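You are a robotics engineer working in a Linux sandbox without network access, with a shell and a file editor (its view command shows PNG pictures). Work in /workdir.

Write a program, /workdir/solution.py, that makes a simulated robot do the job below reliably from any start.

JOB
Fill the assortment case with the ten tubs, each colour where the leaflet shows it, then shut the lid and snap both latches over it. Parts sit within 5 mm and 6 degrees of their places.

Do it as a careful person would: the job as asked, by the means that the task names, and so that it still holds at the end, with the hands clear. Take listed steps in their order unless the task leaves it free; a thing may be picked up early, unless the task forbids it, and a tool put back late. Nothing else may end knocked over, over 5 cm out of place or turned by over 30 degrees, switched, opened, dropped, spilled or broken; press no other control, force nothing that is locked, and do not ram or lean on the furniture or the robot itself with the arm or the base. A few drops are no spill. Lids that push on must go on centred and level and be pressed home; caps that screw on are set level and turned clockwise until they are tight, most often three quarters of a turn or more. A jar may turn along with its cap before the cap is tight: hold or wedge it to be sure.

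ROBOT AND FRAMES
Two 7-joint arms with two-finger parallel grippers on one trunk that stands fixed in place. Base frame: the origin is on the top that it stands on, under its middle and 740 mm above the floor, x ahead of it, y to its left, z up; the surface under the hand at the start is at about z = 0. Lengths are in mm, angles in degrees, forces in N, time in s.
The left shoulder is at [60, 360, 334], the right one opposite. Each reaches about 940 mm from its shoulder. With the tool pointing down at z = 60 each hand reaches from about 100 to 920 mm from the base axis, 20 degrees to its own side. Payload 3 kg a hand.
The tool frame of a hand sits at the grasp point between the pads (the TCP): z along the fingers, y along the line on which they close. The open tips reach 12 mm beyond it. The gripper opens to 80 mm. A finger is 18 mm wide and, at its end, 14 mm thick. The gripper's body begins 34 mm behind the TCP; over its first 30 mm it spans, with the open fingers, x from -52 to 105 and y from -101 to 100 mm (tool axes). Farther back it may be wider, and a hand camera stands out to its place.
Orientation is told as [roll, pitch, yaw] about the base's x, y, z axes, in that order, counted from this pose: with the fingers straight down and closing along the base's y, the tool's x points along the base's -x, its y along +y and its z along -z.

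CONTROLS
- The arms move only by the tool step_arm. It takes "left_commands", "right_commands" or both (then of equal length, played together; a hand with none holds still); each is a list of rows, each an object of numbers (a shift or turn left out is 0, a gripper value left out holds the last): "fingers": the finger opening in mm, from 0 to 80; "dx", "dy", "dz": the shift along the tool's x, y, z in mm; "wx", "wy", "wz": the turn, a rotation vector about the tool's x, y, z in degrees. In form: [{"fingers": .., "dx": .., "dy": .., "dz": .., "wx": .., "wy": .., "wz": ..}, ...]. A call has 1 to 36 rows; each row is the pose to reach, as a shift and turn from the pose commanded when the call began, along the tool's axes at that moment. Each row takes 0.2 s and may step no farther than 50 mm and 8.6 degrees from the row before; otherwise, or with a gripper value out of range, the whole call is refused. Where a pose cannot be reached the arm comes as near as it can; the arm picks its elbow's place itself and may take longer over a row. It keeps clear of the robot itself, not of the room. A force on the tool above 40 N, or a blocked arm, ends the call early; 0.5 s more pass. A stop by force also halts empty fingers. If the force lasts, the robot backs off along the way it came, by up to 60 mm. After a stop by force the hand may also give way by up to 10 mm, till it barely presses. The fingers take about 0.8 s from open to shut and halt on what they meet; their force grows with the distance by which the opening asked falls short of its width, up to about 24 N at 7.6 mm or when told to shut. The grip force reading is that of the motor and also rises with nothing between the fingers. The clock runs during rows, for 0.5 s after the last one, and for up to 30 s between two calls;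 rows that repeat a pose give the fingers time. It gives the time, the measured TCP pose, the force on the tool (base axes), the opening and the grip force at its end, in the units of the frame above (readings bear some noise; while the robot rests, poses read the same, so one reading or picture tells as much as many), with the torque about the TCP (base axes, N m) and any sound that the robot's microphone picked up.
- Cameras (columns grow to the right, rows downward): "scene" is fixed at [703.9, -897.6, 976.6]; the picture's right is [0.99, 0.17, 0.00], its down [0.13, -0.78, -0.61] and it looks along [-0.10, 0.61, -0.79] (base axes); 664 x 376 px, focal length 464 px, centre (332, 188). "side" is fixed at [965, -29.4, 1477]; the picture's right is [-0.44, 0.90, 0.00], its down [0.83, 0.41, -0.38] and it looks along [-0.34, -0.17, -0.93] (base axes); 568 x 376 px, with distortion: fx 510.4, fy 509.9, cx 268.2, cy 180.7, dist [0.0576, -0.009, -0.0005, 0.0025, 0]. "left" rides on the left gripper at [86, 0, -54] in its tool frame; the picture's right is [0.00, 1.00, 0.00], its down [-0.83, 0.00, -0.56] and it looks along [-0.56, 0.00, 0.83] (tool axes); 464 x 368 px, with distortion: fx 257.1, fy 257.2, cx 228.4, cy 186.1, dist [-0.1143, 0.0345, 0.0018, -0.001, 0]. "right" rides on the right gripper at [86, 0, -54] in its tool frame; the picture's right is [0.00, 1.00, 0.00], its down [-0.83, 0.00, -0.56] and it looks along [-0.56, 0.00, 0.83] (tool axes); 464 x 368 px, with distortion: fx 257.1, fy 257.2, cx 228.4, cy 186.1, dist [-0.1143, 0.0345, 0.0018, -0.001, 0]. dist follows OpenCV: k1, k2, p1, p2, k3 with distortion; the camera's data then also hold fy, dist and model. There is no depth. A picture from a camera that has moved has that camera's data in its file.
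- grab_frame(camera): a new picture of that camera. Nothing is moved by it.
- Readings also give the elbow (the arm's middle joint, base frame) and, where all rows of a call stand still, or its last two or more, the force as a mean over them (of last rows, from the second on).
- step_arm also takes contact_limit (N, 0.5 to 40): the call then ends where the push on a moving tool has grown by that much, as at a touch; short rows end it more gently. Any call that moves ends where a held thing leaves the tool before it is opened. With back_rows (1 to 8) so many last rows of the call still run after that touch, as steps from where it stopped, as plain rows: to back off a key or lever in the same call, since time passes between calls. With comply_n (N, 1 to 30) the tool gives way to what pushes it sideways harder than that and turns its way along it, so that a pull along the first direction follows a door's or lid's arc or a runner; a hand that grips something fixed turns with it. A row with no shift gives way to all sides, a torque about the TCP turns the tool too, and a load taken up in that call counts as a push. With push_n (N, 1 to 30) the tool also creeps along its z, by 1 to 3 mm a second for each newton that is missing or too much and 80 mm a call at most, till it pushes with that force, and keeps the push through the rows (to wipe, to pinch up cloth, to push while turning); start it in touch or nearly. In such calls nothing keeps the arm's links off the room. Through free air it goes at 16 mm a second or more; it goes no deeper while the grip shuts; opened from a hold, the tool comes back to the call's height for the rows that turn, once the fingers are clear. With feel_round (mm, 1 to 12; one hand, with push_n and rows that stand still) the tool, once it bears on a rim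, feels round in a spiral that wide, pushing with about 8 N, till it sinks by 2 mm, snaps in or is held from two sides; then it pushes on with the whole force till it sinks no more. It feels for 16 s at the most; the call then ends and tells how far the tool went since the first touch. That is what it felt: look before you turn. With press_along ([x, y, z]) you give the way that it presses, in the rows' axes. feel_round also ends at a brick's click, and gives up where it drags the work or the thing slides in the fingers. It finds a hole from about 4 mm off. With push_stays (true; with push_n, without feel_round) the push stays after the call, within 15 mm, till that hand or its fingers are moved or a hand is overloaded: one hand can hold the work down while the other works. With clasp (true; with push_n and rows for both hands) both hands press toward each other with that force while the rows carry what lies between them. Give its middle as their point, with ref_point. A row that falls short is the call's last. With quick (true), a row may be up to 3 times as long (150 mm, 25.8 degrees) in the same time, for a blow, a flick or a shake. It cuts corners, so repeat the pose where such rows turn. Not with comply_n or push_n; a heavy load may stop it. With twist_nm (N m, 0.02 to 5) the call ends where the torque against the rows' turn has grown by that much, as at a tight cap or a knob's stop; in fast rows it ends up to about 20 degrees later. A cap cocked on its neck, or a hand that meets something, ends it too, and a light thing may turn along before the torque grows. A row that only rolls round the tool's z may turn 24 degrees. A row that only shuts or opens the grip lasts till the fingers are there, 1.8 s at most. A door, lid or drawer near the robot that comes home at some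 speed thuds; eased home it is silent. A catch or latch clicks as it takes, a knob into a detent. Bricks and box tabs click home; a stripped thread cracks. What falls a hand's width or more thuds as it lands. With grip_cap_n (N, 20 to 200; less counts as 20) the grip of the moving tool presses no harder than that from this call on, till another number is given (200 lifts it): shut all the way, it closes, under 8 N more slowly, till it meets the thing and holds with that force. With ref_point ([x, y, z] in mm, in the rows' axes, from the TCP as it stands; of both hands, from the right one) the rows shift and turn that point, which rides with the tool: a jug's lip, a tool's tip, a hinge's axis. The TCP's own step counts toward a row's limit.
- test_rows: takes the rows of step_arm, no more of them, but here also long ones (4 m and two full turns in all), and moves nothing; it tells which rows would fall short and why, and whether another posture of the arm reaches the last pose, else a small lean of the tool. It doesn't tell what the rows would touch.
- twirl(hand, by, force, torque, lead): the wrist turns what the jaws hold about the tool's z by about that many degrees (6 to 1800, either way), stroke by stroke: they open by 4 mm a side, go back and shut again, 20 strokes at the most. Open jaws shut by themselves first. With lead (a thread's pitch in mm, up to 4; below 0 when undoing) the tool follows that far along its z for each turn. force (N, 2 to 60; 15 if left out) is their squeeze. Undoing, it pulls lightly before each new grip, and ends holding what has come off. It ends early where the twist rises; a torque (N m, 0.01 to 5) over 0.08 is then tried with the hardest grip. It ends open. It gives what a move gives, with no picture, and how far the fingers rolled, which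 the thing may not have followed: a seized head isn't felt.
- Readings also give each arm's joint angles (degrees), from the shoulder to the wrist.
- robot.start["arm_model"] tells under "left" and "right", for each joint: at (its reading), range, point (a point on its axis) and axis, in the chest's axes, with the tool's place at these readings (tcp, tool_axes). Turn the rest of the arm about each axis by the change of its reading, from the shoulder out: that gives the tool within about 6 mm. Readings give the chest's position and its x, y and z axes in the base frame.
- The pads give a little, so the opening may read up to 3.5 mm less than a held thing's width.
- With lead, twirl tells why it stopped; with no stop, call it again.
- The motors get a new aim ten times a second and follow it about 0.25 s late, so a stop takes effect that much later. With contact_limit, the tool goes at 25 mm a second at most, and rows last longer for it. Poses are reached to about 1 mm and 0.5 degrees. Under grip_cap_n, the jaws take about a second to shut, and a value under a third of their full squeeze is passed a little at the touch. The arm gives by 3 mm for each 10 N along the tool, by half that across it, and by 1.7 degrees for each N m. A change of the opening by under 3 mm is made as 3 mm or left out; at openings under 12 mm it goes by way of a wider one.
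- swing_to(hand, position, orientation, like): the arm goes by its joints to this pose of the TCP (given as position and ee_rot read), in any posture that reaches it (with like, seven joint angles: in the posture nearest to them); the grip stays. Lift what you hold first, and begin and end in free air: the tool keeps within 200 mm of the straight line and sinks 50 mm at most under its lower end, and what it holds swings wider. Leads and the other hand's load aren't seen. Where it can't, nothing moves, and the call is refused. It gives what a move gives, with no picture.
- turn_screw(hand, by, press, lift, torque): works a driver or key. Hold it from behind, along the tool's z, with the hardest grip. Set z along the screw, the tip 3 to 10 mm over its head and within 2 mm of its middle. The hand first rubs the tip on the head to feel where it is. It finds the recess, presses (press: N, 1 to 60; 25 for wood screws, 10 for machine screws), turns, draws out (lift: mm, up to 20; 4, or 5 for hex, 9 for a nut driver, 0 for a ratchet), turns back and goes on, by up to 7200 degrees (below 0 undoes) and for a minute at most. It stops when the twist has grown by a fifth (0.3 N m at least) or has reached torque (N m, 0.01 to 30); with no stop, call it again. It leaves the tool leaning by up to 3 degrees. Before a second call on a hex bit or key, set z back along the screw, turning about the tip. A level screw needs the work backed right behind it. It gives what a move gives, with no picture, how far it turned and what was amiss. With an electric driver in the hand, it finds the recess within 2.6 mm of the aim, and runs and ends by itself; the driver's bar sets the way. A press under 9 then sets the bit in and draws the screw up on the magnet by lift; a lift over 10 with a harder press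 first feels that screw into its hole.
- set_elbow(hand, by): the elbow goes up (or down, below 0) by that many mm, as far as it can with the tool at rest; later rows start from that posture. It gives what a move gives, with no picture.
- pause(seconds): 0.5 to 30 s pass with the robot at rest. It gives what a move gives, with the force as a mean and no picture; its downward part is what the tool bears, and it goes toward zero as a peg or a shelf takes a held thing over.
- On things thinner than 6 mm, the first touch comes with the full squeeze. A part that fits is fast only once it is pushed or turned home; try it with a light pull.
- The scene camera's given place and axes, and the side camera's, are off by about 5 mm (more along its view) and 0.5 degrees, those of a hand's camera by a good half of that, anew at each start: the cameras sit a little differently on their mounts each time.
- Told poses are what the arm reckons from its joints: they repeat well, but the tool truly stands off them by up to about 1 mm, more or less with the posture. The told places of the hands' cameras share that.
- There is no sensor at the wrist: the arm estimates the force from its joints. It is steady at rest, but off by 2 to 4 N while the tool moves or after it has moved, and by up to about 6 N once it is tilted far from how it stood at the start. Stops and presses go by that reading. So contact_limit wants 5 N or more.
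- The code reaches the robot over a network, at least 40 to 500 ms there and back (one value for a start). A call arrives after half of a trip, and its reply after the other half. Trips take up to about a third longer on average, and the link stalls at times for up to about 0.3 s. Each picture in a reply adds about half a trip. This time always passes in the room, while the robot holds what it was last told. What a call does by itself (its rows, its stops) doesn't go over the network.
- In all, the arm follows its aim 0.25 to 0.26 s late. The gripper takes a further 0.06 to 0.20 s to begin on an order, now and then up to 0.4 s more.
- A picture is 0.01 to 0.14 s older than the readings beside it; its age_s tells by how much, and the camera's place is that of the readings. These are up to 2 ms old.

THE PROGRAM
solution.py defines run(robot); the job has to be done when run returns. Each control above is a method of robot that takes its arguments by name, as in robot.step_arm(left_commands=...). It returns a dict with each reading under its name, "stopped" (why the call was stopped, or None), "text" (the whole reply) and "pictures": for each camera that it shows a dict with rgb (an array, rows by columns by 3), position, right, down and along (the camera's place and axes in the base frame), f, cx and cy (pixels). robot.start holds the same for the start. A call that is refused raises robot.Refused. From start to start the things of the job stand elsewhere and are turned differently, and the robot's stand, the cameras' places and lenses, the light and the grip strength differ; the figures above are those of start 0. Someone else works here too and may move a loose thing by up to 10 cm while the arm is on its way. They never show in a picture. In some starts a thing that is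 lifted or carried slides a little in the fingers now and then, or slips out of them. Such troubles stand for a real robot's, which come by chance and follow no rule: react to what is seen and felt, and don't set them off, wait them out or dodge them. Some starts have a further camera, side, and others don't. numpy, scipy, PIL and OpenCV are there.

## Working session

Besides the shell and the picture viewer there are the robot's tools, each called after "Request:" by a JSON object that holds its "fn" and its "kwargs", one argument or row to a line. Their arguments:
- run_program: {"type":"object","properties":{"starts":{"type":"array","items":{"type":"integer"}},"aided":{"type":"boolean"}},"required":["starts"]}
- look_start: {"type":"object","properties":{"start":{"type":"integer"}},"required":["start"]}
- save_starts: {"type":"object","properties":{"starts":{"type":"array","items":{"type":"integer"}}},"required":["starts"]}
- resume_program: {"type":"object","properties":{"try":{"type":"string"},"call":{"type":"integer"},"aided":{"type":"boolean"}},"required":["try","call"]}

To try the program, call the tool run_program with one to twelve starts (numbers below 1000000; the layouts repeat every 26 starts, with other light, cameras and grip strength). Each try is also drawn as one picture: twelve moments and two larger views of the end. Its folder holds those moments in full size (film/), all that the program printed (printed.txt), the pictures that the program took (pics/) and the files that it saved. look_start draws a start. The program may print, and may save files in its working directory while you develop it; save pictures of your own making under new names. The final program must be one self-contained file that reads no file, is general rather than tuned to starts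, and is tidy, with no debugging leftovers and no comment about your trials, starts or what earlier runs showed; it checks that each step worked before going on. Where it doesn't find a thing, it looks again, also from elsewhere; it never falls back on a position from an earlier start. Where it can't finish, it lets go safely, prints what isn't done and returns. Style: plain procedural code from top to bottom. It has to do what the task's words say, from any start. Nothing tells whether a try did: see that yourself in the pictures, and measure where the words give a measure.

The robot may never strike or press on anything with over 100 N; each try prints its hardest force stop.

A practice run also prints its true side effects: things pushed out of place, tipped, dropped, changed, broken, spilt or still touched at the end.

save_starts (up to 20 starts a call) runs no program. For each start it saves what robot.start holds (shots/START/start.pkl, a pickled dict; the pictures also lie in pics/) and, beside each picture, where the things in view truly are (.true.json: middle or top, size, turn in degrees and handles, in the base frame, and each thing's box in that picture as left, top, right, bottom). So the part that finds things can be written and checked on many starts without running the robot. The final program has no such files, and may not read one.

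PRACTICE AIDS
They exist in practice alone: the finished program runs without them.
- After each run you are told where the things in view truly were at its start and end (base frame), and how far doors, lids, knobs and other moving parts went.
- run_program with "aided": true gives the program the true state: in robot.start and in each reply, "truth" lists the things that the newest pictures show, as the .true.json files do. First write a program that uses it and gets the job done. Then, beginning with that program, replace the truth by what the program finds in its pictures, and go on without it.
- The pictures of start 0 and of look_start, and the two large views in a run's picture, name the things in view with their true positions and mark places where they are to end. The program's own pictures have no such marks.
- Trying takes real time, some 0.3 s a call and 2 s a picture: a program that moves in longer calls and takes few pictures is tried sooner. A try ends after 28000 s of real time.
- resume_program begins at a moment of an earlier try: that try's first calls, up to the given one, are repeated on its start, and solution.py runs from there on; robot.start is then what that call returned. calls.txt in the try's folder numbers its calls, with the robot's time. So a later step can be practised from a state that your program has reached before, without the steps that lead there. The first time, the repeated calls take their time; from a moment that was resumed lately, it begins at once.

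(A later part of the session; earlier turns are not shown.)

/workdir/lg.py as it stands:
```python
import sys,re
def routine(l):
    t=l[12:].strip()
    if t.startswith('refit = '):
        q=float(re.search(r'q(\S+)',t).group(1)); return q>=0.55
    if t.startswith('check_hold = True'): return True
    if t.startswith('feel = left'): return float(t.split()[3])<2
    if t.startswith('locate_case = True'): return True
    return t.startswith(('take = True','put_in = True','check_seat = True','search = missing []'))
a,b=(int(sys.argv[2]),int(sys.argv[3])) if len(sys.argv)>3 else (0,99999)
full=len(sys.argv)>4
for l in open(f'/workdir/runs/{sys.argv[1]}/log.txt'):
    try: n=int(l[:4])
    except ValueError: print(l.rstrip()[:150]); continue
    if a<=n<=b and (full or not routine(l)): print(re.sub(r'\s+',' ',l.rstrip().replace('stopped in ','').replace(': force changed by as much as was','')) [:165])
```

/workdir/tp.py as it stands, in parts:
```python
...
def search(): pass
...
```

Request:
{"fn": "run_program", "kwargs": {
  "starts": [35,36,37,38,39,40,41,42,43,44,45,46],
  "aided": true
}}

```text
start 35: the program ran to its end; ended at 278 s after 155 calls; force stops 0; side effects: none; picture: runs/017_start35/film.png
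truly, at the start (base frame, mm): assortment case middle [450.0, -218.0, 26.0], turned -68.0 degrees; red tub middle [430.0, -409.0, 34.0], turned -52.0 degrees; yellow tub middle [537.0, -555.0, 34.0], turned 125.0 degrees; yellow tub middle [484.0, 134.0, 34.0], turned 1.0 degrees; green tub middle [541.0, -421.0, 34.0], turned 86.0 degrees; white tub middle [418.0, 95.0, 34.0], turned 91.0 degrees; orange tub middle [422.0, -545.0, 34.0], turned 90.0 degrees; blue tub middle [440.0, -651.0, 22.0], turned 6.0 degrees; green tub middle [528.0, -24.0, 34.0], turned -59.0 degrees; blue tub middle [419.0, -22.0, 34.0], turned 91.0 degrees; red tub middle [513.0, 63.0, 34.0], turned 89.0 degrees; case lid middle [528.0, -186.0, 113.0], turned to 108.0 degrees (shut 0.0, open 108.0); right tub board middle [467.0, 51.0, 6.0], turned 91.0 degrees; left tub board middle [470.0, -500.0, 6.0], turned 90.0 degrees; right case latch middle [408.0, -315.0, 35.0], turned to 65.0 degrees (shut 0.0, open 65.0); left case latch middle [352.0, -176.0, 35.0], turned to 65.0 degrees (shut 0.0, open 65.0)
truly, at the end (base frame, mm): assortment case middle [450.0, -218.0, 26.0], turned -68.0 degrees; red tub middle [430.0, -409.0, 34.0], turned -52.0 degrees; yellow tub middle [537.0, -555.0, 34.0], turned 125.0 degrees; yellow tub middle [484.0, 134.0, 34.0], turned 1.0 degrees; green tub middle [541.0, -421.0, 34.0], turned 86.0 degrees; white tub middle [418.0, 95.0, 34.0], turned 91.0 degrees; orange tub middle [447.0, -129.0, 28.0], turned 112.0 degrees; blue tub middle [440.0, -651.0, 22.0], turned 6.0 degrees; green tub middle [528.0, -24.0, 34.0], turned -59.0 degrees; blue tub middle [419.0, -22.0, 34.0], turned 91.0 degrees; red tub middle [513.0, 63.0, 34.0], turned 89.0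 degrees; case lid middle [528.0, -186.0, 113.0], turned to 108.0 degrees (shut 0.0, open 108.0); left case latch middle [352.0, -176.0, 35.0], turned to 65.0 degrees (shut 0.0, open 65.0); right case latch middle [408.0, -315.0, 35.0], turned to 65.0 degrees (shut 0.0, open 65.0); right tub board middle [467.0, 51.0, 6.0], turned 91.0 degrees; assortment leaflet middle [192.0, 2.0, 133.0], turned 91.0 degrees
truly, parts that move: case lid turns from 0 (shut) to 108 (open) degrees: 108 at the start, 108 to 108 on the way, 108 at the end; right case latch turns from 0 (shut) to 65 (open) degrees: 65 at the start, 65 to 65 on the way, 65 at the end; left case latch turns from 0 (shut) to 65 (open) degrees: 65 at the start, 65 to 65 on the way, 65 at the end
Not done: tubs not seated (white, red, red, yellow, yellow, blue, blue, green, green); the lid and the latches are open.

start 36: the program ran to its end; ended at 648 s after 469 calls; force stops 0; side effects: none; picture: runs/017_start36/film.png
truly, at the start (base frame, mm): assortment case middle [504.0, -149.0, 26.0], turned 95.0 degrees; red tub middle [462.0, -396.0, 34.0], turned -90.0 degrees; yellow tub middle [568.0, -450.0, 34.0], turned 90.0 degrees; yellow tub middle [540.0, 196.0, 34.0], turned 97.0 degrees; green tub middle [541.0, -351.0, 34.0], turned 42.0 degrees; white tub middle [439.0, 120.0, 34.0], turned -164.0 degrees; orange tub middle [457.0, -497.0, 34.0], turned 81.0 degrees; blue tub middle [551.0, -529.0, 34.0], turned -177.0 degrees; green tub middle [598.0, 47.0, 34.0], turned 39.0 degrees; blue tub middle [463.0, 41.0, 34.0], turned 97.0 degrees; red tub middle [549.0, 124.0, 34.0], turned 97.0 degrees; case lid middle [420.0, -156.0, 113.0], turned to 108.0 degrees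 (shut 0.0, open 108.0); left tub board middle [520.0, -450.0, 6.0], turned 90.0 degrees; right case latch middle [572.0, -68.0, 35.0], turned to 65.0 degrees (shut 0.0, open 65.0); right tub board middle [502.0, 118.0, 6.0], turned 97.0 degrees; assortment leaflet middle [262.0, 101.0, 133.0], turned 92.0 degrees
truly, at the end (base frame, mm): assortment case middle [503.0, -149.0, 26.0], turned 95.0 degrees; red tub middle [462.0, -396.0, 34.0], turned -90.0 degrees; yellow tub middle [568.0, -450.0, 34.0], turned 90.0 degrees; yellow tub middle [530.0, -169.0, 28.0], turned 95.0 degrees; green tub middle [471.0, -131.0, 28.0], turned 94.0 degrees; white tub middle [522.0, -66.0, 28.0], turned -85.0 degrees; orange tub middle [478.0, -232.0, 28.0], turned 94.0 degrees; blue tub middle [473.0, -171.0, 28.0], turned -85.0 degrees; green tub middle [527.0, -128.0, 28.0], turned 95.0 degrees; blue tub middle [467.0, -89.0, 28.0], turned 95.0 degrees; red tub middle [464.0, -49.0, 28.0], turned 95.0 degrees; blue cloth middle [514.0, 532.0, 20.0], its own corners [[509.0, 412.0, 1.0], [471.0, 524.0, 3.0], [592.0, 590.0, 1.0], [570.0, 465.0, 1.0]], 29% lying open; left tub board middle [520.0, -450.0, 6.0], turned 90.0 degrees
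truly, parts that move: case lid turns from 0 (shut) to 108 (open) degrees: 108 at the start, 108 to 108 on the way, 108 at the end; right case latch turns from 0 (shut) to 65 (open) degrees: 65 at the start, 65 to 65 on the way, 65 at the end; left case latch turns from 0 (shut) to 65 (open) degrees: 65 at the start, 65 to 65 on the way, 65 at the end
Not done: tubs not seated (orange, red, yellow); the lid and the latches are open.

start 37: the program ran to its end; ended at 760 s after 433 calls; force stops 0; side effects: none; picture: runs/017_start37/film.png
truly, at the start (base frame, mm): assortment case middle [480.0, -182.0, 26.0], turned 84.0 degrees; red tub middle [501.0, -370.0, 34.0], turned 157.0 degrees; yellow tub middle [564.0, -468.0, 34.0], turned 88.0 degrees; yellow tub middle [568.0, 172.0, 34.0], turned 90.0 degrees; green tub middle [648.0, -398.0, 19.0], turned 169.0 degrees; white tub middle [431.0, 124.0, 34.0], turned -142.0 degrees; orange tub middle [467.0, -510.0, 34.0], turned 88.0 degrees; blue tub middle [559.0, -563.0, 34.0], turned 73.0 degrees; green tub middle [431.0, 252.0, 19.0], turned 106.0 degrees; blue tub middle [520.0, 2.0, 34.0], turned 20.0 degrees; red tub middle [555.0, 108.0, 34.0], turned -167.0 degrees; case lid middle [397.0, -173.0, 113.0], turned to 108.0 degrees (shut 0.0, open 108.0); right case latch middle [562.0, -114.0, 35.0], turned to 65.0 degrees (shut 0.0, open 65.0); right tub board middle [520.0, 100.0, 6.0], turned 90.0 degrees; left tub board middle [516.0, -467.0, 6.0], turned 88.0 degrees; left case latch middle [548.0, -263.0, 35.0], turned to 65.0 degrees (shut 0.0, open 65.0)
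truly, at the end (base frame, mm): assortment case middle [480.0, -182.0, 26.0], turned 84.0 degrees; red tub middle [496.0, -287.0, 28.0], turned 84.0 degrees; yellow tub middle [500.0, -245.0, 28.0], turned 84.0 degrees; yellow tub middle [502.0, -204.0, 28.0], turned 86.0 degrees; green tub middle [508.0, -164.0, 28.0], turned 84.0 degrees; white tub middle [513.0, -103.0, 28.0], turned -96.0 degrees; orange tub middle [441.0, -260.0, 28.0], turned 84.0 degrees; blue tub middle [447.0, -200.0, 28.0], turned 85.0 degrees; green tub middle [453.0, -159.0, 28.0], turned 85.0 degrees; blue tub middle [456.0, -116.0, 28.0], turned -96.0 degrees; red tub middle [459.0, -76.0, 28.0], turned -96.0 degrees; case lid middle [479.0, -182.0, 53.0], turned to -0.0 degrees (shut 0.0, open 108.0); left case latch middle [548.0, -264.0, 35.0], turned to 65.0 degrees (shut 0.0, open 65.0); right case latch middle [562.0, -114.0, 35.0], turned to 65.0 degrees (shut 0.0, open 65.0); left tub board middle [516.0, -467.0, 6.0], turned 88.0 degrees; assortment leaflet middle [254.0, 51.0, 133.0], turned 90.0 degrees
truly, parts that move: case lid turns from 0 (shut) to 108 (open) degrees: 108 at the start, -0 to 108 on the way, -0 at the end; right case latch turns from 0 (shut) to 65 (open) degrees: 65 at the start, 65 to 65 on the way, 65 at the end; left case latch turns from 0 (shut) to 65 (open) degrees: 65 at the start, 65 to 65 on the way, 65 at the end
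Not done: 2 of the two latches didn't click.

start 38: the program ran to its end; ended at 780 s after 530 calls; force stops 0; side effects: none; picture: runs/017_start38/film.png
truly, at the start (base frame, mm): assortment case middle [490.0, -174.0, 26.0], turned 90.0 degrees; red tub middle [611.0, -313.0, 22.0], turned -167.0 degrees; yellow tub middle [578.0, -517.0, 34.0], turned 75.0 degrees; yellow tub middle [532.0, 181.0, 34.0], turned -132.0 degrees; green tub middle [477.0, -330.0, 28.0], turned 90.0 degrees; white tub middle [440.0, 138.0, 34.0], turned -37.0 degrees; orange tub middle [510.0, -609.0, 22.0], turned -11.0 degrees; blue tub middle [452.0, -462.0, 34.0], turned -23.0 degrees; green tub middle [580.0, 14.0, 34.0], turned -138.0 degrees; blue tub middle [493.0, 16.0, 34.0], turned 18.0 degrees; red tub middle [557.0, 88.0, 34.0], turned 96.0 degrees; case lid middle [406.0, -174.0, 113.0], turned to 108.0 degrees (shut 0.0, open 108.0); right case latch middle [565.0, -99.0, 35.0], turned to 65.0 degrees (shut 0.0, open 65.0); left tub board middle [520.0, -450.0, 6.0], turned 90.0 degrees; right tub board middle [510.0, 83.0, 6.0], turned 96.0 degrees; left case latch middle [565.0, -249.0, 35.0], turned to 65.0 degrees (shut 0.0, open 65.0)
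truly, at the end (base frame, mm): assortment case middle [483.0, -175.0, 26.0], turned 90.0 degrees; red tub middle [509.0, -278.0, 28.0], turned -90.0 degrees; yellow tub middle [510.0, -236.0, 28.0], turned 90.0 degrees; yellow tub middle [509.0, -194.0, 28.0], turned -90.0 degrees; green tub middle [453.0, -154.0, 28.0], turned 91.0 degrees; white tub middle [509.0, -92.0, 28.0], turned -90.0 degrees; orange tub middle [452.0, -256.0, 28.0], turned 90.0 degrees; blue tub middle [452.0, -194.0, 28.0], turned 91.0 degrees; green tub middle [509.0, -153.0, 28.0], turned -90.0 degrees; blue tub middle [452.0, -113.0, 28.0], turned 90.0 degrees; red tub middle [453.0, -72.0, 28.0], turned 90.0 degrees; blue cloth middle [514.0, 532.0, 20.0], its own corners [[509.0, 412.0, 1.0], [471.0, 524.0, 3.0], [592.0, 590.0, 1.0], [570.0, 465.0, 1.0]], 29% lying open; left tub board middle [520.0, -450.0, 6.0], turned 90.0 degrees
truly, parts that move: case lid turns from 0 (shut) to 108 (open) degrees: 108 at the start, -0 to 108 on the way, -0 at the end; right case latch turns from 0 (shut) to 65 (open) degrees: 65 at the start, -0 to 65 on the way, -0 at the end; left case latch turns from 0 (shut) to 65 (open) degrees: 65 at the start, 0 to 65 on the way, -0 at the end
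Done: ten tubs seated, the lid shut and both latches snapped.

start 39: the program ran to its end; ended at 844 s after 538 calls; force stops 0; side effects: none; picture: runs/017_start39/film.png
truly, at the start (base frame, mm): assortment case middle [469.0, -180.0, 26.0], turned 100.0 degrees; red tub middle [433.0, -396.0, 34.0], turned -136.0 degrees; yellow tub middle [518.0, -450.0, 34.0], turned 90.0 degrees; yellow tub middle [519.0, 194.0, 34.0], turned 50.0 degrees; green tub middle [503.0, -364.0, 34.0], turned 4.0 degrees; white tub middle [381.0, 131.0, 34.0], turned -49.0 degrees; orange tub middle [460.0, -596.0, 22.0], turned -165.0 degrees; blue tub middle [432.0, -479.0, 34.0], turned -170.0 degrees; green tub middle [518.0, 28.0, 34.0], turned 90.0 degrees; blue tub middle [419.0, 3.0, 34.0], turned 173.0 degrees; red tub middle [518.0, 100.0, 34.0], turned 90.0 degrees; right case latch middle [529.0, -93.0, 35.0], turned to 65.0 degrees (shut 0.0, open 65.0); left case latch middle [556.0, -240.0, 35.0], turned to 65.0 degrees (shut 0.0, open 65.0); left tub board middle [470.0, -450.0, 6.0], turned 90.0 degrees; case lid middle [386.0, -195.0, 113.0], turned to 108.0 degrees (shut 0.0, open 108.0); right tub board middle [470.0, 100.0, 6.0], turned 90.0 degrees
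truly, at the end (base frame, mm): assortment case middle [462.0, -181.0, 26.0], turned 100.0 degrees; red tub middle [504.0, -277.0, 28.0], turned 101.0 degrees; yellow tub middle [498.0, -238.0, 28.0], turned 100.0 degrees; yellow tub middle [492.0, -197.0, 28.0], turned 100.0 degrees; green tub middle [428.0, -167.0, 28.0], turned 100.0 degrees; white tub middle [472.0, -95.0, 28.0], turned -80.0 degrees; orange tub middle [446.0, -267.0, 28.0], turned 99.0 degrees; blue tub middle [436.0, -207.0, 28.0], turned -80.0 degrees; green tub middle [484.0, -158.0, 28.0], turned 100.0 degrees; blue tub middle [421.0, -126.0, 28.0], turned 100.0 degrees; red tub middle [415.0, -87.0, 28.0], turned 101.0 degrees; blue cloth middle [464.0, 532.0, 20.0], its own corners [[459.0, 412.0, 1.0], [421.0, 524.0, 3.0], [542.0, 590.0, 1.0], [520.0, 465.0, 1.0]], 29% lying open; left tub board middle [470.0, -450.0, 6.0], turned 90.0 degrees
truly, parts that move: right case latch turns from 0 (shut) to 65 (open) degrees: 65 at the start, 0 to 65 on the way, -0 at the end; left case latch turns from 0 (shut) to 65 (open) degrees: 65 at the start, -0 to 65 on the way, -0 at the end; case lid turns from 0 (shut) to 108 (open) degrees: 108 at the start, -0 to 108 on the way, -0 at the end
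Done: ten tubs seated, the lid shut and both latches snapped.

start 40: the program ran to its end; ended at 783 s after 574 calls; force stops 0; side effects: none; picture: runs/017_start40/film.png
truly, at the start (base frame, mm): assortment case middle [433.0, -234.0, 26.0], turned 86.0 degrees; red tub middle [554.0, -353.0, 22.0], turned -71.0 degrees; yellow tub middle [502.0, -513.0, 34.0], turned 93.0 degrees; yellow tub middle [488.0, 171.0, 30.0], turned -173.0 degrees; green tub middle [485.0, -457.0, 34.0], turned -96.0 degrees; white tub middle [383.0, 86.0, 34.0], turned 49.0 degrees; orange tub middle [422.0, -545.0, 34.0], turned 90.0 degrees; blue tub middle [523.0, -643.0, 22.0], turned -156.0 degrees; green tub middle [518.0, -22.0, 34.0], turned 90.0 degrees; blue tub middle [423.0, -72.0, 27.0], turned -91.0 degrees; red tub middle [478.0, 49.0, 34.0], turned -126.0 degrees; right case latch middle [513.0, -164.0, 35.0], turned to 65.0 degrees (shut 0.0, open 65.0); case lid middle [349.0, -228.0, 113.0], turned to 108.0 degrees (shut 0.0, open 108.0); left tub board middle [470.0, -500.0, 6.0], turned 90.0 degrees; right tub board middle [470.0, 50.0, 6.0], turned 90.0 degrees; left case latch middle [503.0, -313.0, 35.0], turned to 65.0 degrees (shut 0.0, open 65.0)
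truly, at the end (base frame, mm): assortment case middle [434.0, -234.0, 26.0], turned 86.0 degrees; red tub middle [453.0, -339.0, 28.0], turned -94.0 degrees; yellow tub middle [454.0, -298.0, 28.0], turned 86.0 degrees; yellow tub middle [459.0, -256.0, 28.0], turned -94.0 degrees; green tub middle [406.0, -211.0, 28.0], turned -92.0 degrees; white tub middle [465.0, -153.0, 28.0], turned 86.0 degrees; orange tub middle [397.0, -314.0, 28.0], turned 86.0 degrees; blue tub middle [403.0, -251.0, 28.0], turned -94.0 degrees; green tub middle [461.0, -215.0, 28.0], turned 88.0 degrees; blue tub middle [409.0, -169.0, 28.0], turned -94.0 degrees; red tub middle [409.0, -129.0, 28.0], turned -93.0 degrees; left case latch middle [504.0, -314.0, 35.0], turned to 65.0 degrees (shut 0.0, open 65.0); case lid middle [433.0, -234.0, 53.0], turned to -0.0 degrees (shut 0.0, open 108.0); right case latch middle [514.0, -164.0, 35.0], turned to 65.0 degrees (shut 0.0, open 65.0); left tub board middle [470.0, -500.0, 6.0], turned 90.0 degrees; right tub board middle [470.0, 50.0, 6.0], turned 90.0 degrees
truly, parts that move: right case latch turns from 0 (shut) to 65 (open) degrees: 65 at the start, 65 to 65 on the way, 65 at the end; case lid turns from 0 (shut) to 108 (open) degrees: 108 at the start, -0 to 108 on the way, -0 at the end; left case latch turns from 0 (shut) to 65 (open) degrees: 65 at the start, 65 to 65 on the way, 65 at the end
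Not done: 2 of the two latches didn't click.

start 41: the program ran to its end; ended at 796 s after 489 calls; force stops 0; side effects: none; picture: runs/017_start41/film.png
truly, at the start (base frame, mm): assortment case middle [506.0, -167.0, 26.0], turned 15.0 degrees; red tub middle [469.0, -383.0, 34.0], turned 93.0 degrees; yellow tub middle [548.0, -421.0, 34.0], turned 133.0 degrees; yellow tub middle [543.0, 197.0, 34.0], turned 67.0 degrees; green tub middle [614.0, -305.0, 19.0], turned 70.0 degrees; white tub middle [443.0, 135.0, 34.0], turned 86.0 degrees; orange tub middle [458.0, -540.0, 34.0], turned -17.0 degrees; blue tub middle [588.0, -521.0, 34.0], turned -74.0 degrees; green tub middle [580.0, 30.0, 34.0], turned 101.0 degrees; blue tub middle [492.0, 41.0, 34.0], turned 7.0 degrees; red tub middle [567.0, 101.0, 34.0], turned 101.0 degrees; case lid middle [484.0, -86.0, 113.0], turned to 108.0 degrees (shut 0.0, open 108.0); right tub board middle [519.0, 92.0, 6.0], turned 101.0 degrees; left tub board middle [520.0, -453.0, 6.0], turned 93.0 degrees; right case latch middle [598.0, -220.0, 35.0], turned to 65.0 degrees (shut 0.0, open 65.0); left case latch middle [453.0, -259.0, 35.0], turned to 65.0 degrees (shut 0.0, open 65.0)
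truly, at the end (base frame, mm): assortment case middle [505.0, -164.0, 26.0], turned 17.0 degrees; red tub middle [415.0, -218.0, 28.0], turned -164.0 degrees; yellow tub middle [453.0, -206.0, 28.0], turned -163.0 degrees; yellow tub middle [491.0, -194.0, 28.0], turned 17.0 degrees; green tub middle [532.0, -183.0, 28.0], turned -163.0 degrees; white tub middle [592.0, -165.0, 28.0], turned 17.0 degrees; orange tub middle [419.0, -157.0, 28.0], turned -164.0 degrees; blue tub middle [477.0, -140.0, 28.0], turned 17.0 degrees; green tub middle [516.0, -130.0, 28.0], turned 16.0 degrees; blue tub middle [558.0, -118.0, 28.0], turned -163.0 degrees; red tub middle [596.0, -106.0, 28.0], turned -163.0 degrees; blue cloth middle [514.0, 532.0, 20.0], its own corners [[509.0, 412.0, 1.0], [471.0, 524.0, 3.0], [592.0, 590.0, 1.0], [570.0, 465.0, 1.0]], 29% lying open; left tub board middle [520.0, -453.0, 6.0], turned 93.0 degrees
truly, parts that move: case lid turns from 0 (shut) to 108 (open) degrees: 108 at the start, -0 to 108 on the way, -0 at the end; right case latch turns from 0 (shut) to 65 (open) degrees: 65 at the start, -0 to 65 on the way, -0 at the end; left case latch turns from 0 (shut) to 65 (open) degrees: 65 at the start, 0 to 65 on the way, -0 at the end
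Done: ten tubs seated, the lid shut and both latches snapped.

start 42: the program ran to its end; ended at 618 s after 424 calls; force stops 0; side effects: none; picture: runs/017_start42/film.png
truly, at the start (base frame, mm): assortment case middle [459.0, -211.0, 26.0], turned 168.0 degrees; red tub middle [558.0, -370.0, 22.0], turned -99.0 degrees; yellow tub middle [459.0, -645.0, 22.0], turned -110.0 degrees; yellow tub middle [518.0, 122.0, 34.0], turned 90.0 degrees; green tub middle [518.0, -428.0, 34.0], turned 90.0 degrees; white tub middle [393.0, 119.0, 34.0], turned 44.0 degrees; orange tub middle [439.0, -465.0, 34.0], turned -84.0 degrees; blue tub middle [526.0, -545.0, 34.0], turned 148.0 degrees; green tub middle [522.0, -44.0, 34.0], turned -110.0 degrees; blue tub middle [412.0, -3.0, 34.0], turned 90.0 degrees; red tub middle [518.0, 50.0, 34.0], turned 90.0 degrees; case lid middle [441.0, -293.0, 113.0], turned to 108.0 degrees (shut 0.0, open 108.0); left case latch middle [549.0, -153.0, 35.0], turned to 65.0 degrees (shut 0.0, open 65.0); right case latch middle [402.0, -121.0, 35.0], turned to 65.0 degrees (shut 0.0, open 65.0); left tub board middle [470.0, -500.0, 6.0], turned 90.0 degrees; right tub board middle [470.0, 50.0, 6.0], turned 90.0 degrees
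truly, at the end (base frame, mm): assortment case middle [460.0, -215.0, 26.0], turned 167.0 degrees; red tub middle [565.0, -213.0, 28.0], turned -12.0 degrees; yellow tub middle [526.0, -204.0, 28.0], turned -13.0 degrees; yellow tub middle [486.0, -195.0, 28.0], turned 168.0 degrees; green tub middle [432.0, -240.0, 28.0], turned 168.0 degrees; white tub middle [386.0, -173.0, 28.0], turned -13.0 degrees; orange tub middle [533.0, -263.0, 28.0], turned -12.0 degrees; blue tub middle [473.0, -251.0, 28.0], turned 167.0 degrees; green tub middle [446.0, -186.0, 28.0], turned 168.0 degrees; blue tub middle [393.0, -231.0, 28.0], turned 168.0 degrees; red tub middle [353.0, -222.0, 28.0], turned 168.0 degrees; blue cloth middle [464.0, 482.0, 20.0], its own corners [[459.0, 362.0, 1.0], [421.0, 474.0, 3.0], [542.0, 540.0, 1.0], [520.0, 415.0, 1.0]], 29% lying open; left tub board middle [470.0, -500.0, 6.0], turned 90.0 degrees
truly, parts that move: case lid turns from 0 (shut) to 108 (open) degrees: 108 at the start, -0 to 108 on the way, -0 at the end; left case latch turns from 0 (shut) to 65 (open) degrees: 65 at the start, -0 to 65 on the way, -0 at the end; right case latch turns from 0 (shut) to 65 (open) degrees: 65 at the start, 0 to 65 on the way, -0 at the end
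Done: ten tubs seated, the lid shut and both latches snapped.

start 43: the program ran to its end; ended at 657 s after 446 calls; force stops 0; side effects: none; picture: runs/017_start43/film.png
truly, at the start (base frame, mm): assortment case middle [498.0, -145.0, 26.0], turned 1.0 degrees; red tub middle [476.0, -338.0, 34.0], turned 85.0 degrees; yellow tub middle [556.0, -510.0, 34.0], turned -119.0 degrees; yellow tub middle [500.0, 191.0, 34.0], turned 30.0 degrees; green tub middle [615.0, -290.0, 28.0], turned 163.0 degrees; white tub middle [431.0, 107.0, 34.0], turned 5.0 degrees; orange tub middle [450.0, -480.0, 34.0], turned 146.0 degrees; blue tub middle [565.0, -618.0, 22.0], turned -63.0 degrees; green tub middle [563.0, 43.0, 34.0], turned 94.0 degrees; blue tub middle [468.0, 37.0, 34.0], turned 94.0 degrees; red tub middle [559.0, 115.0, 34.0], turned 94.0 degrees; case lid middle [497.0, -60.0, 113.0], turned to 108.0 degrees (shut 0.0, open 108.0); left tub board middle [518.0, -413.0, 6.0], turned 85.0 degrees; right tub board middle [511.0, 112.0, 6.0], turned 94.0 degrees; right case latch middle [574.0, -219.0, 35.0], turned to 65.0 degrees (shut 0.0, open 65.0); left case latch middle [424.0, -220.0, 35.0], turned to 65.0 degrees (shut 0.0, open 65.0)
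truly, at the end (base frame, mm): assortment case middle [498.0, -142.0, 26.0], turned 1.0 degrees; red tub middle [397.0, -169.0, 28.0], turned -180.0 degrees; yellow tub middle [478.0, -168.0, 28.0], turned 0.0 degrees; yellow tub middle [438.0, -168.0, 28.0], turned 0.0 degrees; green tub middle [518.0, -168.0, 28.0], turned -179.0 degrees; white tub middle [581.0, -167.0, 28.0], turned 1.0 degrees; orange tub middle [417.0, -112.0, 28.0], turned -180.0 degrees; blue tub middle [559.0, -111.0, 28.0], turned 0.0 degrees; green tub middle [519.0, -112.0, 28.0], turned 180.0 degrees; blue tub middle [478.0, -112.0, 28.0], turned -179.0 degrees; red tub middle [601.0, -111.0, 28.0], turned -179.0 degrees; blue cloth middle [514.0, 532.0, 20.0], its own corners [[509.0, 412.0, 1.0], [471.0, 524.0, 3.0], [592.0, 590.0, 1.0], [570.0, 465.0, 1.0]], 29% lying open
truly, parts that move: case lid turns from 0 (shut) to 108 (open) degrees: 108 at the start, -0 to 108 on the way, -0 at the end; right case latch turns from 0 (shut) to 65 (open) degrees: 65 at the start, 0 to 65 on the way, -0 at the end; left case latch turns from 0 (shut) to 65 (open) degrees: 65 at the start, -0 to 65 on the way, -0 at the end
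Done: ten tubs seated, the lid shut and both latches snapped.

start 44: the program ran to its end; ended at 1160 s after 758 calls; force stops 0; side effects: none; picture: runs/017_start44/film.png
truly, at the start (base frame, mm): assortment case middle [494.0, -174.0, 26.0], turned 91.0 degrees; red tub middle [464.0, -368.0, 34.0], turned 90.0 degrees; yellow tub middle [560.0, -440.0, 34.0], turned 90.0 degrees; yellow tub middle [553.0, 194.0, 34.0], turned 126.0 degrees; green tub middle [560.0, -368.0, 34.0], turned 90.0 degrees; white tub middle [453.0, 180.0, 34.0], turned 134.0 degrees; orange tub middle [451.0, -454.0, 34.0], turned -169.0 degrees; blue tub middle [569.0, -577.0, 22.0], turned -167.0 degrees; green tub middle [568.0, 28.0, 34.0], turned 90.0 degrees; blue tub middle [477.0, 9.0, 34.0], turned 55.0 degrees; red tub middle [568.0, 100.0, 34.0], turned 90.0 degrees; case lid middle [409.0, -175.0, 113.0], turned to 108.0 degrees (shut 0.0, open 108.0); right case latch middle [568.0, -97.0, 35.0], turned to 65.0 degrees (shut 0.0, open 65.0); left tub board middle [512.0, -440.0, 6.0], turned 90.0 degrees; right tub board middle [520.0, 100.0, 6.0], turned 90.0 degrees; left case latch middle [570.0, -247.0, 35.0], turned to 65.0 degrees (shut 0.0, open 65.0)
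truly, at the end (base frame, mm): assortment case middle [486.0, -173.0, 26.0], turned 91.0 degrees; red tub middle [514.0, -275.0, 28.0], turned 90.0 degrees; yellow tub middle [513.0, -235.0, 28.0], turned 89.0 degrees; yellow tub middle [513.0, -193.0, 28.0], turned 91.0 degrees; green tub middle [454.0, -153.0, 28.0], turned 91.0 degrees; white tub middle [510.0, -91.0, 28.0], turned 91.0 degrees; orange tub middle [457.0, -256.0, 28.0], turned 92.0 degrees; blue tub middle [456.0, -195.0, 28.0], turned -89.0 degrees; green tub middle [511.0, -153.0, 28.0], turned 91.0 degrees; blue tub middle [455.0, -112.0, 28.0], turned 91.0 degrees; red tub middle [454.0, -71.0, 28.0], turned 90.0 degrees; blue cloth middle [514.0, 532.0, 20.0], its own corners [[509.0, 412.0, 1.0], [471.0, 524.0, 3.0], [592.0, 590.0, 1.0], [570.0, 465.0, 1.0]], 29% lying open; left tub board middle [512.0, -440.0, 6.0], turned 90.0 degrees
truly, parts that move: case lid turns from 0 (shut) to 108 (open) degrees: 108 at the start, -0 to 108 on the way, -0 at the end; right case latch turns from 0 (shut) to 65 (open) degrees: 65 at the start, -0 to 65 on the way, -0 at the end; left case latch turns from 0 (shut) to 65 (open) degrees: 65 at the start, -0 to 65 on the way, -0 at the end
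Done: ten tubs seated, the lid shut and both latches snapped.

start 45: the program ran to its end; ended at 1027 s after 909 calls; force stops 0; side effects: none; picture: runs/017_start45/film.png
truly, at the start (base frame, mm): assortment case middle [483.0, -228.0, 26.0], turned -47.0 degrees; red tub middle [493.0, -451.0, 34.0], turned 128.0 degrees; yellow tub middle [577.0, -522.0, 34.0], turned -106.0 degrees; yellow tub middle [561.0, 158.0, 34.0], turned 120.0 degrees; green tub middle [568.0, -428.0, 34.0], turned 90.0 degrees; white tub middle [473.0, 98.0, 34.0], turned 92.0 degrees; orange tub middle [465.0, -621.0, 31.0], turned -52.0 degrees; blue tub middle [558.0, -596.0, 34.0], turned 36.0 degrees; green tub middle [572.0, -17.0, 34.0], turned 92.0 degrees; blue tub middle [493.0, -31.0, 34.0], turned 119.0 degrees; red tub middle [545.0, 62.0, 34.0], turned -92.0 degrees; case lid middle [544.0, -170.0, 113.0], turned to 108.0 degrees (shut 0.0, open 108.0); left tub board middle [520.0, -500.0, 6.0], turned 90.0 degrees; right case latch middle [480.0, -334.0, 35.0], turned to 65.0 degrees (shut 0.0, open 65.0); right tub board middle [522.0, 54.0, 6.0], turned 92.0 degrees; left case latch middle [377.0, -225.0, 35.0], turned to 65.0 degrees (shut 0.0, open 65.0)
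truly, at the end (base frame, mm): assortment case middle [484.0, -227.0, 26.0], turned -46.0 degrees; red tub middle [578.0, -280.0, 28.0], turned 134.0 degrees; yellow tub middle [450.0, -230.0, 28.0], turned -46.0 degrees; yellow tub middle [423.0, -200.0, 28.0], turned 135.0 degrees; green tub middle [480.0, -258.0, 28.0], turned 133.0 degrees; white tub middle [522.0, -305.0, 28.0], turned -47.0 degrees; orange tub middle [450.0, -147.0, 28.0], turned -46.0 degrees; blue tub middle [549.0, -250.0, 28.0], turned -46.0 degrees; green tub middle [521.0, -221.0, 28.0], turned 133.0 degrees; blue tub middle [492.0, -192.0, 28.0], turned -46.0 degrees; red tub middle [394.0, -171.0, 28.0], turned -47.0 degrees; blue cloth middle [514.0, 482.0, 20.0], its own corners [[509.0, 362.0, 1.0], [471.0, 474.0, 3.0], [592.0, 540.0, 1.0], [570.0, 415.0, 1.0]], 29% lying open; left tub board middle [520.0, -500.0, 6.0], turned 90.0 degrees
truly, parts that move: case lid turns from 0 (shut) to 108 (open) degrees: 108 at the start, -0 to 108 on the way, -0 at the end; right case latch turns from 0 (shut) to 65 (open) degrees: 65 at the start, -0 to 65 on the way, -0 at the end; left case latch turns from 0 (shut) to 65 (open) degrees: 65 at the start, 65 to 65 on the way, 65 at the end
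Not done: 1 of the two latches didn't click.

start 46: the program ran to its end; ended at 636 s after 476 calls; force stops 0; side effects: none; picture: runs/017_start46/film.png
truly, at the start (base frame, mm): assortment case middle [522.0, -154.0, 26.0], turned 93.0 degrees; red tub middle [483.0, -352.0, 34.0], turned 7.0 degrees; yellow tub middle [568.0, -450.0, 34.0], turned 90.0 degrees; yellow tub middle [563.0, 202.0, 34.0], turned -141.0 degrees; green tub middle [609.0, -361.0, 34.0], turned -16.0 degrees; white tub middle [462.0, 108.0, 34.0], turned 159.0 degrees; orange tub middle [453.0, -454.0, 34.0], turned 92.0 degrees; blue tub middle [501.0, -593.0, 22.0], turned 41.0 degrees; green tub middle [568.0, 28.0, 34.0], turned 90.0 degrees; blue tub middle [480.0, 20.0, 34.0], turned -96.0 degrees; red tub middle [568.0, 100.0, 34.0], turned 90.0 degrees; case lid middle [438.0, -159.0, 113.0], turned to 108.0 degrees (shut 0.0, open 108.0); right case latch middle [593.0, -74.0, 35.0], turned to 65.0 degrees (shut 0.0, open 65.0); right tub board middle [520.0, 100.0, 6.0], turned 90.0 degrees; left case latch middle [602.0, -224.0, 35.0], turned to 65.0 degrees (shut 0.0, open 65.0); left tub board middle [520.0, -450.0, 6.0], turned 90.0 degrees
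truly, at the end (base frame, mm): assortment case middle [514.0, -155.0, 26.0], turned 93.0 degrees; red tub middle [545.0, -257.0, 28.0], turned 93.0 degrees; yellow tub middle [543.0, -215.0, 28.0], turned 92.0 degrees; yellow tub middle [540.0, -174.0, 28.0], turned -87.0 degrees; green tub middle [538.0, -134.0, 28.0], turned 93.0 degrees; white tub middle [535.0, -73.0, 28.0], turned 93.0 degrees; orange tub middle [488.0, -238.0, 28.0], turned 93.0 degrees; blue tub middle [484.0, -177.0, 28.0], turned 93.0 degrees; green tub middle [482.0, -137.0, 28.0], turned 93.0 degrees; blue tub middle [480.0, -95.0, 28.0], turned -87.0 degrees; red tub middle [478.0, -54.0, 28.0], turned 92.0 degrees; blue cloth middle [514.0, 532.0, 20.0], its own corners [[509.0, 412.0, 1.0], [471.0, 524.0, 3.0], [592.0, 590.0, 1.0], [570.0, 465.0, 1.0]], 29% lying open; left tub board middle [520.0, -450.0, 6.0], turned 90.0 degrees
truly, parts that move: case lid turns from 0 (shut) to 108 (open) degrees: 108 at the start, -0 to 108 on the way, -0 at the end; right case latch turns from 0 (shut) to 65 (open) degrees: 65 at the start, -0 to 65 on the way, -0 at the end; left case latch turns from 0 (shut) to 65 (open) degrees: 65 at the start, 0 to 65 on the way, -0 at the end
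Done: ten tubs seated, the lid shut and both latches snapped.
```

```bash
cd /workdir; python3 lg.py 017_start35 60 200 | cut -c1-140 | tail -14; echo; python3 lg.py 017_start37 395 440 | cut -c1-150 | head -14
```

```text
 155 278s travel = FAILED left [ 375.2 -248.6 249.8] at [ 451.5 -120.3 360. ] [ 51.2 16.6 1.7 90.9 -6.7 80.4 -35.4]
 155 278s travel = FAILED left [ 490.6 -201.5 249.8] at [ 451.5 -120.3 360. ] [ 51.2 16.6 1.7 90.9 -6.7 80.4 -35.4]
 155 278s travel = FAILED left [ 382.9 -217.5 281. ] at [ 451.5 -120.3 360. ] [ 51.2 16.6 1.7 90.9 -6.7 80.4 -35.4]
 155 278s travel = FAILED left [ 451.4 -149. 281. ] at [ 451.5 -120.3 360. ] [ 51.2 16.6 1.7 90.9 -6.7 80.4 -35.4]
 155 278s travel = FAILED left [ 519.9 -217.5 281. ] at [ 451.5 -120.3 360. ] [ 51.2 16.6 1.7 90.9 -6.7 80.4 -35.4]
 155 278s travel = FAILED left [ 417.2 -276.8 281. ] at [ 451.5 -120.3 360. ] [ 51.2 16.6 1.7 90.9 -6.7 80.4 -35.4]
 155 278s travel = FAILED left [ 403. -169. 281.] at [ 451.5 -120.3 360. ] [ 51.2 16.6 1.7 90.9 -6.7 80.4 -35.4]
 155 278s locate_case = False q0.45 case [ 451.4 -217.5] -67.8 err[ 0. -1.2] 0.2
 155 278s travel = FAILED right [ 430. -700. 350.] at [ 426.4 -139. 144.9] [-72.9 -8.9 101.3 165.1 -20. -15.3 -60.3]
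 155 278s travel = FAILED left [531.1 62.3 144.1] at [ 451.5 -120.3 360. ] [ 51.2 16.6 1.7 90.9 -6.7 80.4 -35.4]
 155 278s take = False w79.9
 155 278s travel = FAILED right [ 430. -700. 350.] at [ 426.4 -139. 144.9] [-72.9 -8.9 101.3 165.1 -20. -15.3 -60.3]
 155 278s travel = FAILED left [430. 630. 350.] at [ 451.5 -120.3 360. ] [ 51.2 16.6 1.7 90.9 -6.7 80.4 -35.4]
 155 278s travel = FAILED right [ 430. -700. 350.] at [ 426.4 -139. 144.9] [-72.9 -8.9 101.3 165.1 -20. -15.3 -60.3]

 400 690s all_seated = True
 410 715s STOP row 8 (right hand): force changed by as much as
 410 717s feel = left 7.2 F[-0.1 -0.1 3.2]
 411 719s lid_height = 54.7
 412 721s shut_lid = True
 415 725s travel = FAILED right [ 360. -249. 123.] at [ 435.7 -176.5 250. ] [-109.6 28.6 134.8 156.6 -53.6 38.5 -106.8]
 415 725s draw_back F[-1.4 0.4 1.5] at[802.3 126.1 350. ]
 419 735s VETO left hand would fall short: row 15, 16, 17, 18, 19, 20, 21, 22 (row 15: the arm is stretched; short by 21.0 mm and 191.0 degrees;
 420 735s VETO left hand would fall short: row 15, 16, 17, 18, 19, 20, 21, 22 (row 15: the arm is stretched; short by 30.0 mm and 191.0 degrees;
 421 735s VETO left hand would fall short: row 15, 16, 17, 18, 19, 20, 21, 22, 23 (row 15: the arm is stretched; short by 27.0 mm and 192.0 degre
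 422 735s VETO left hand would fall short: row 14, 15, 16, 17, 18, 19, 20, 21, 22, 23 (row 14: the arm is stretched; short by 36.0 mm and 177.0 d
 423 735s VETO left hand would fall short: row 15, 16, 17, 18, 19, 20, 21, 22, 23, 24 (row 15: the arm is stretched; short by 29.0 mm and 210.0 d
 423 735s travel = FAILED left [ 609.2 -265.8 117.8] at [430. 629.4 350. ] [-34.2 -16.3 -1.7 133.7 -0.5 62.6 -35.7]
 423 735s draw_back F[-2.9 1.4 0.1] at[802.3 126. 350. ]
```

```bash
cd /workdir; cat runs/017_*/log.txt | grep -E "VETO|REFUSED" | sed -E 's/^ *[0-9]+ +[0-9]+s +//; s/row [0-9]+//g; s/rows? [0-9, and]+//g; s/[0-9.]+/N/g' | cut -c1-120 | sort | uniq -c | sort -rn | head; python3 lg.py 017_start36 50 200 | cut -c1-130 | head -20
```

```text
     85 VETO left hand would fall short: , N (: joint N, N at its end (N is at the shoulder); short by N mm and N degrees; 
     60 REFUSED swing_to it found no way there; nothing moved
     59 VETO right hand would fall short: , N (: joint N, N at its end (N is at the shoulder); short by N mm and N degrees;
     54 VETO right hand would fall short:  (: joint N at its end (N is at the shoulder); short by N mm and N degrees; another p
     43 VETO right hand would fall short: , N, N (: joint N at its end (N is at the shoulder); short by N mm and N degrees; a
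     33 VETO right hand would fall short: , N, N (: joint N, N at its end (N is at the shoulder); short by N mm and N degree
     32 VETO right hand would fall short: , N, N, N, N, N, N (: joint N, N at its end (N is at the shoulder); short by N mm
     23 VETO right hand would fall short: , N, N, N (: joint N at its end (N is at the shoulder); short by N mm and N degree
     19 VETO right hand would fall short: , N, N, N (: joint N, N at its end (N is at the shoulder); short by N mm and N de
     18 VETO right hand would fall short: , N (: joint N, N at its end (N is at the shoulder); short by N mm and N degrees; a
 51 62s swing left [-36.1 -16.7 0. 132.5 -0. 64.1 -36.1] -> [-34.7 -16.6 -1.3 132.5 -0.4 64.2 -35.9]
 63 81s survey = True case [ 500.5 -149.1] 95.0 err[0.2 0.8] 0.0 eye [array([ 2.6, 3.2, 3.3, -0. , -0. , -0. ]), array([ 1.7, -1.8
 63 81s move_tub orange [ 457.9 -492.7 32.3] tilt6 err[ 0.9 4.3 -1.7] tilt0 right cost29 w55 at[ 0. 0. 23.] -> [-82. 28.]
 81 111s find_held = m448 slid[-0.5 0.4 -3.8] 5deg
 81 111s put_in = False
 81 111s set_down
 85 114s STOP row 19 (right hand): force changed by as much as
 85 119s feel = left 11.7 F[ 0.2 0. -0.2] low-0
 87 122s search_near [670.4 -61. 119.9]
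 96 132s search_near = missing [] orange [670. -63. 21.1] tilt1 err[ 0. 0. -0.9] tilt0
 96 132s move_tub orange [670. -63. 21.1] tilt1 err[ 0. 0. -0.9] tilt0 right cost26 w55 at[ 0. 0. 23.] -> [-82. 28.]
 109 155s case_has_moved = True q0.24
 119 167s STOP row 13 (right hand): the held thing left the tool; the commanded
 119 170s feel = left 4.5 F[-0.1 -0.1 0.8] low18
 120 171s put_in = False
 120 171s search_near [ 502. -229.8 138.3]
 130 184s search_near = missing [] orange [ 478.1 -231.8 27. ] tilt0 err[ 0.1 0.2 -1. ] tilt0
 130 184s move_tub white [438.9 121.4 33.3] tilt0 err[-0.1 1.4 -0.7] tilt0 right cost10 w55 at[ 0. 0. 17.] -> [ 82. -28.]
 159 226s move_tub yellow [540.3 196.6 32.7] tilt1 err[ 0.3 0.6 -1.3] tilt0 left cost7 w40 at[ 0. 0. 23.] -> [-20.5 -28. ]
 160 226s VETO right hand would fall short: row 26, 27 (row 26: joint 2, 7 at its end (1 is at the shoulder); short by 11.0 mm and
```

```bash
cd /workdir; python3 - <<'E'
import re,glob,collections
C=collections.Counter(); ex={}
for f in sorted(glob.glob('runs/017_*/log.txt')):
    for l in open(f):
        if 'VETO' in l:
            m=re.search(r'\(row \d+: ([^;]*)',l); why=re.sub(r' \(1 is.*','',m.group(1))[:40] if m else '?'
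            m=re.search(r'short by ([\d.]+) mm and ([\d.]+) deg',l); size='?' if not m else 'tiny' if float(m.group(1))<4 and float(m.group(2))<4 else 'small' if float(m.group(1))<15 and float(m.group(2))<15 else 'huge' if float(m.group(2))>100 else 'big'
            C[why,size]+=1; ex.setdefault((why,size),collections.Counter())[f[14:16]]+=1
for k,v in C.most_common(14): print(v,k,dict(ex[k]))
E
python3 lg.py 017_start35 50 100 | cut -c1-150 | head -12; sed -n 1,3p runs/017_start35/calls.txt | cut -c1-200
```

```text
166 ('joint 2, 7 at its end', 'huge') {'35': 7, '36': 14, '37': 7, '38': 21, '39': 21, '40': 14, '41': 7, '44': 47, '46': 28}
120 ('joint 4 at its end', 'small') {'45': 120}
107 ('joint 2, 7 at its end', '?') {'36': 4, '38': 15, '39': 29, '40': 7, '41': 15, '42': 7, '44': 7, '45': 21, '46': 2}
71 ('joint 7 at its end', '?') {'38': 2, '39': 8, '41': 6, '44': 29, '45': 26}
44 ('joint 2, 7 at its end', 'big') {'36': 5, '37': 7, '38': 5, '39': 5, '40': 7, '44': 5, '45': 5, '46': 5}
32 ('joint 7 at its end', 'big') {'36': 13, '40': 7, '44': 12}
20 ('joint 2, 7 at its end\n', '?') {'38': 6, '39': 3, '44': 1, '45': 10}
8 ('joint 5, 7 at its end', '?') {'39': 8}
7 ('joint 5, 7 at its end', 'big') {'35': 7}
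7 ('joint 1, 7 at its end', '?') {'35': 7}
7 ('the arm would meet the other arm', '?') {'44': 7}
7 ('joint 1 at its end', 'big') {'45': 7}
7 ('joint 7 at its end', 'small') {'45': 7}
5 ("the arm would meet the robot's body", 'huge') {'36': 5}
 51 74s swing left [-36.1 -16.6 0. 132.5 0. 64.1 -36.1] -> [-34.4 -16.8 -1.5 132.7 -0.7 63.9 -35.5]
 62 94s survey = True case [ 451.5 -217.4] -67.9 err[-0. -1.1] 0.1 eye [array([-0.5, 2.5, 1.7, -0.1, 0.1, -0.1]), array([ 4.2, 2. , 6.8, -0.2, -0. , 0
 62 94s move_tub orange [ 421.4 -545.4 34. ] tilt1 err[-0.6 -0.4 0. ] tilt0 right cost42 w55 at[ 0. 0. 23.] -> [-82. 28.]
 68 111s swing right [-145.7 45.1 123.9 135.9 -27.3 76.3 84.9] -> [-144.6 45.9 123.1 135.7 -28.2 76.4 85.7]
 69 117s VETO right hand would fall short: row 20, 21, 22 (row 20: joint 5, 7 at its end (1 is at the shoulder); short by 2.0 mm and 22.0 degree
 70 117s VETO right hand would fall short: row 20, 21, 22 (row 20: joint 5, 7 at its end (1 is at the shoulder); short by 2.0 mm and 22.0 degree
 71 117s VETO right hand would fall short: row 19, 20, 21 (row 19: joint 5, 7 at its end (1 is at the shoulder); short by 2.0 mm and 22.0 degree
 72 117s VETO right hand would fall short: row 20, 21, 22 (row 20: joint 5, 7 at its end (1 is at the shoulder); short by 2.0 mm and 22.0 degree
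 73 117s VETO right hand would fall short: row 20, 21, 22 (row 20: joint 5, 7 at its end (1 is at the shoulder); short by 2.0 mm and 22.0 degree
 74 117s VETO right hand would fall short: row 20, 21, 22 (row 20: joint 5, 7 at its end (1 is at the shoulder); short by 2.0 mm and 22.0 degree
 75 117s VETO right hand would fall short: row 20, 21, 22 (row 20: joint 5, 7 at its end (1 is at the shoulder); short by 2.0 mm and 22.0 degree
 75 117s travel = FAILED right [ 419.7 -561.8 155.6] at [ 419.6 -561.7 359.8] [-144.6 45.9 123.1 135.7 -28.2 76.4 85.7]
1 1.7 s step_arm
2 3.4 s step_arm
3 3.8 s test_rows
```

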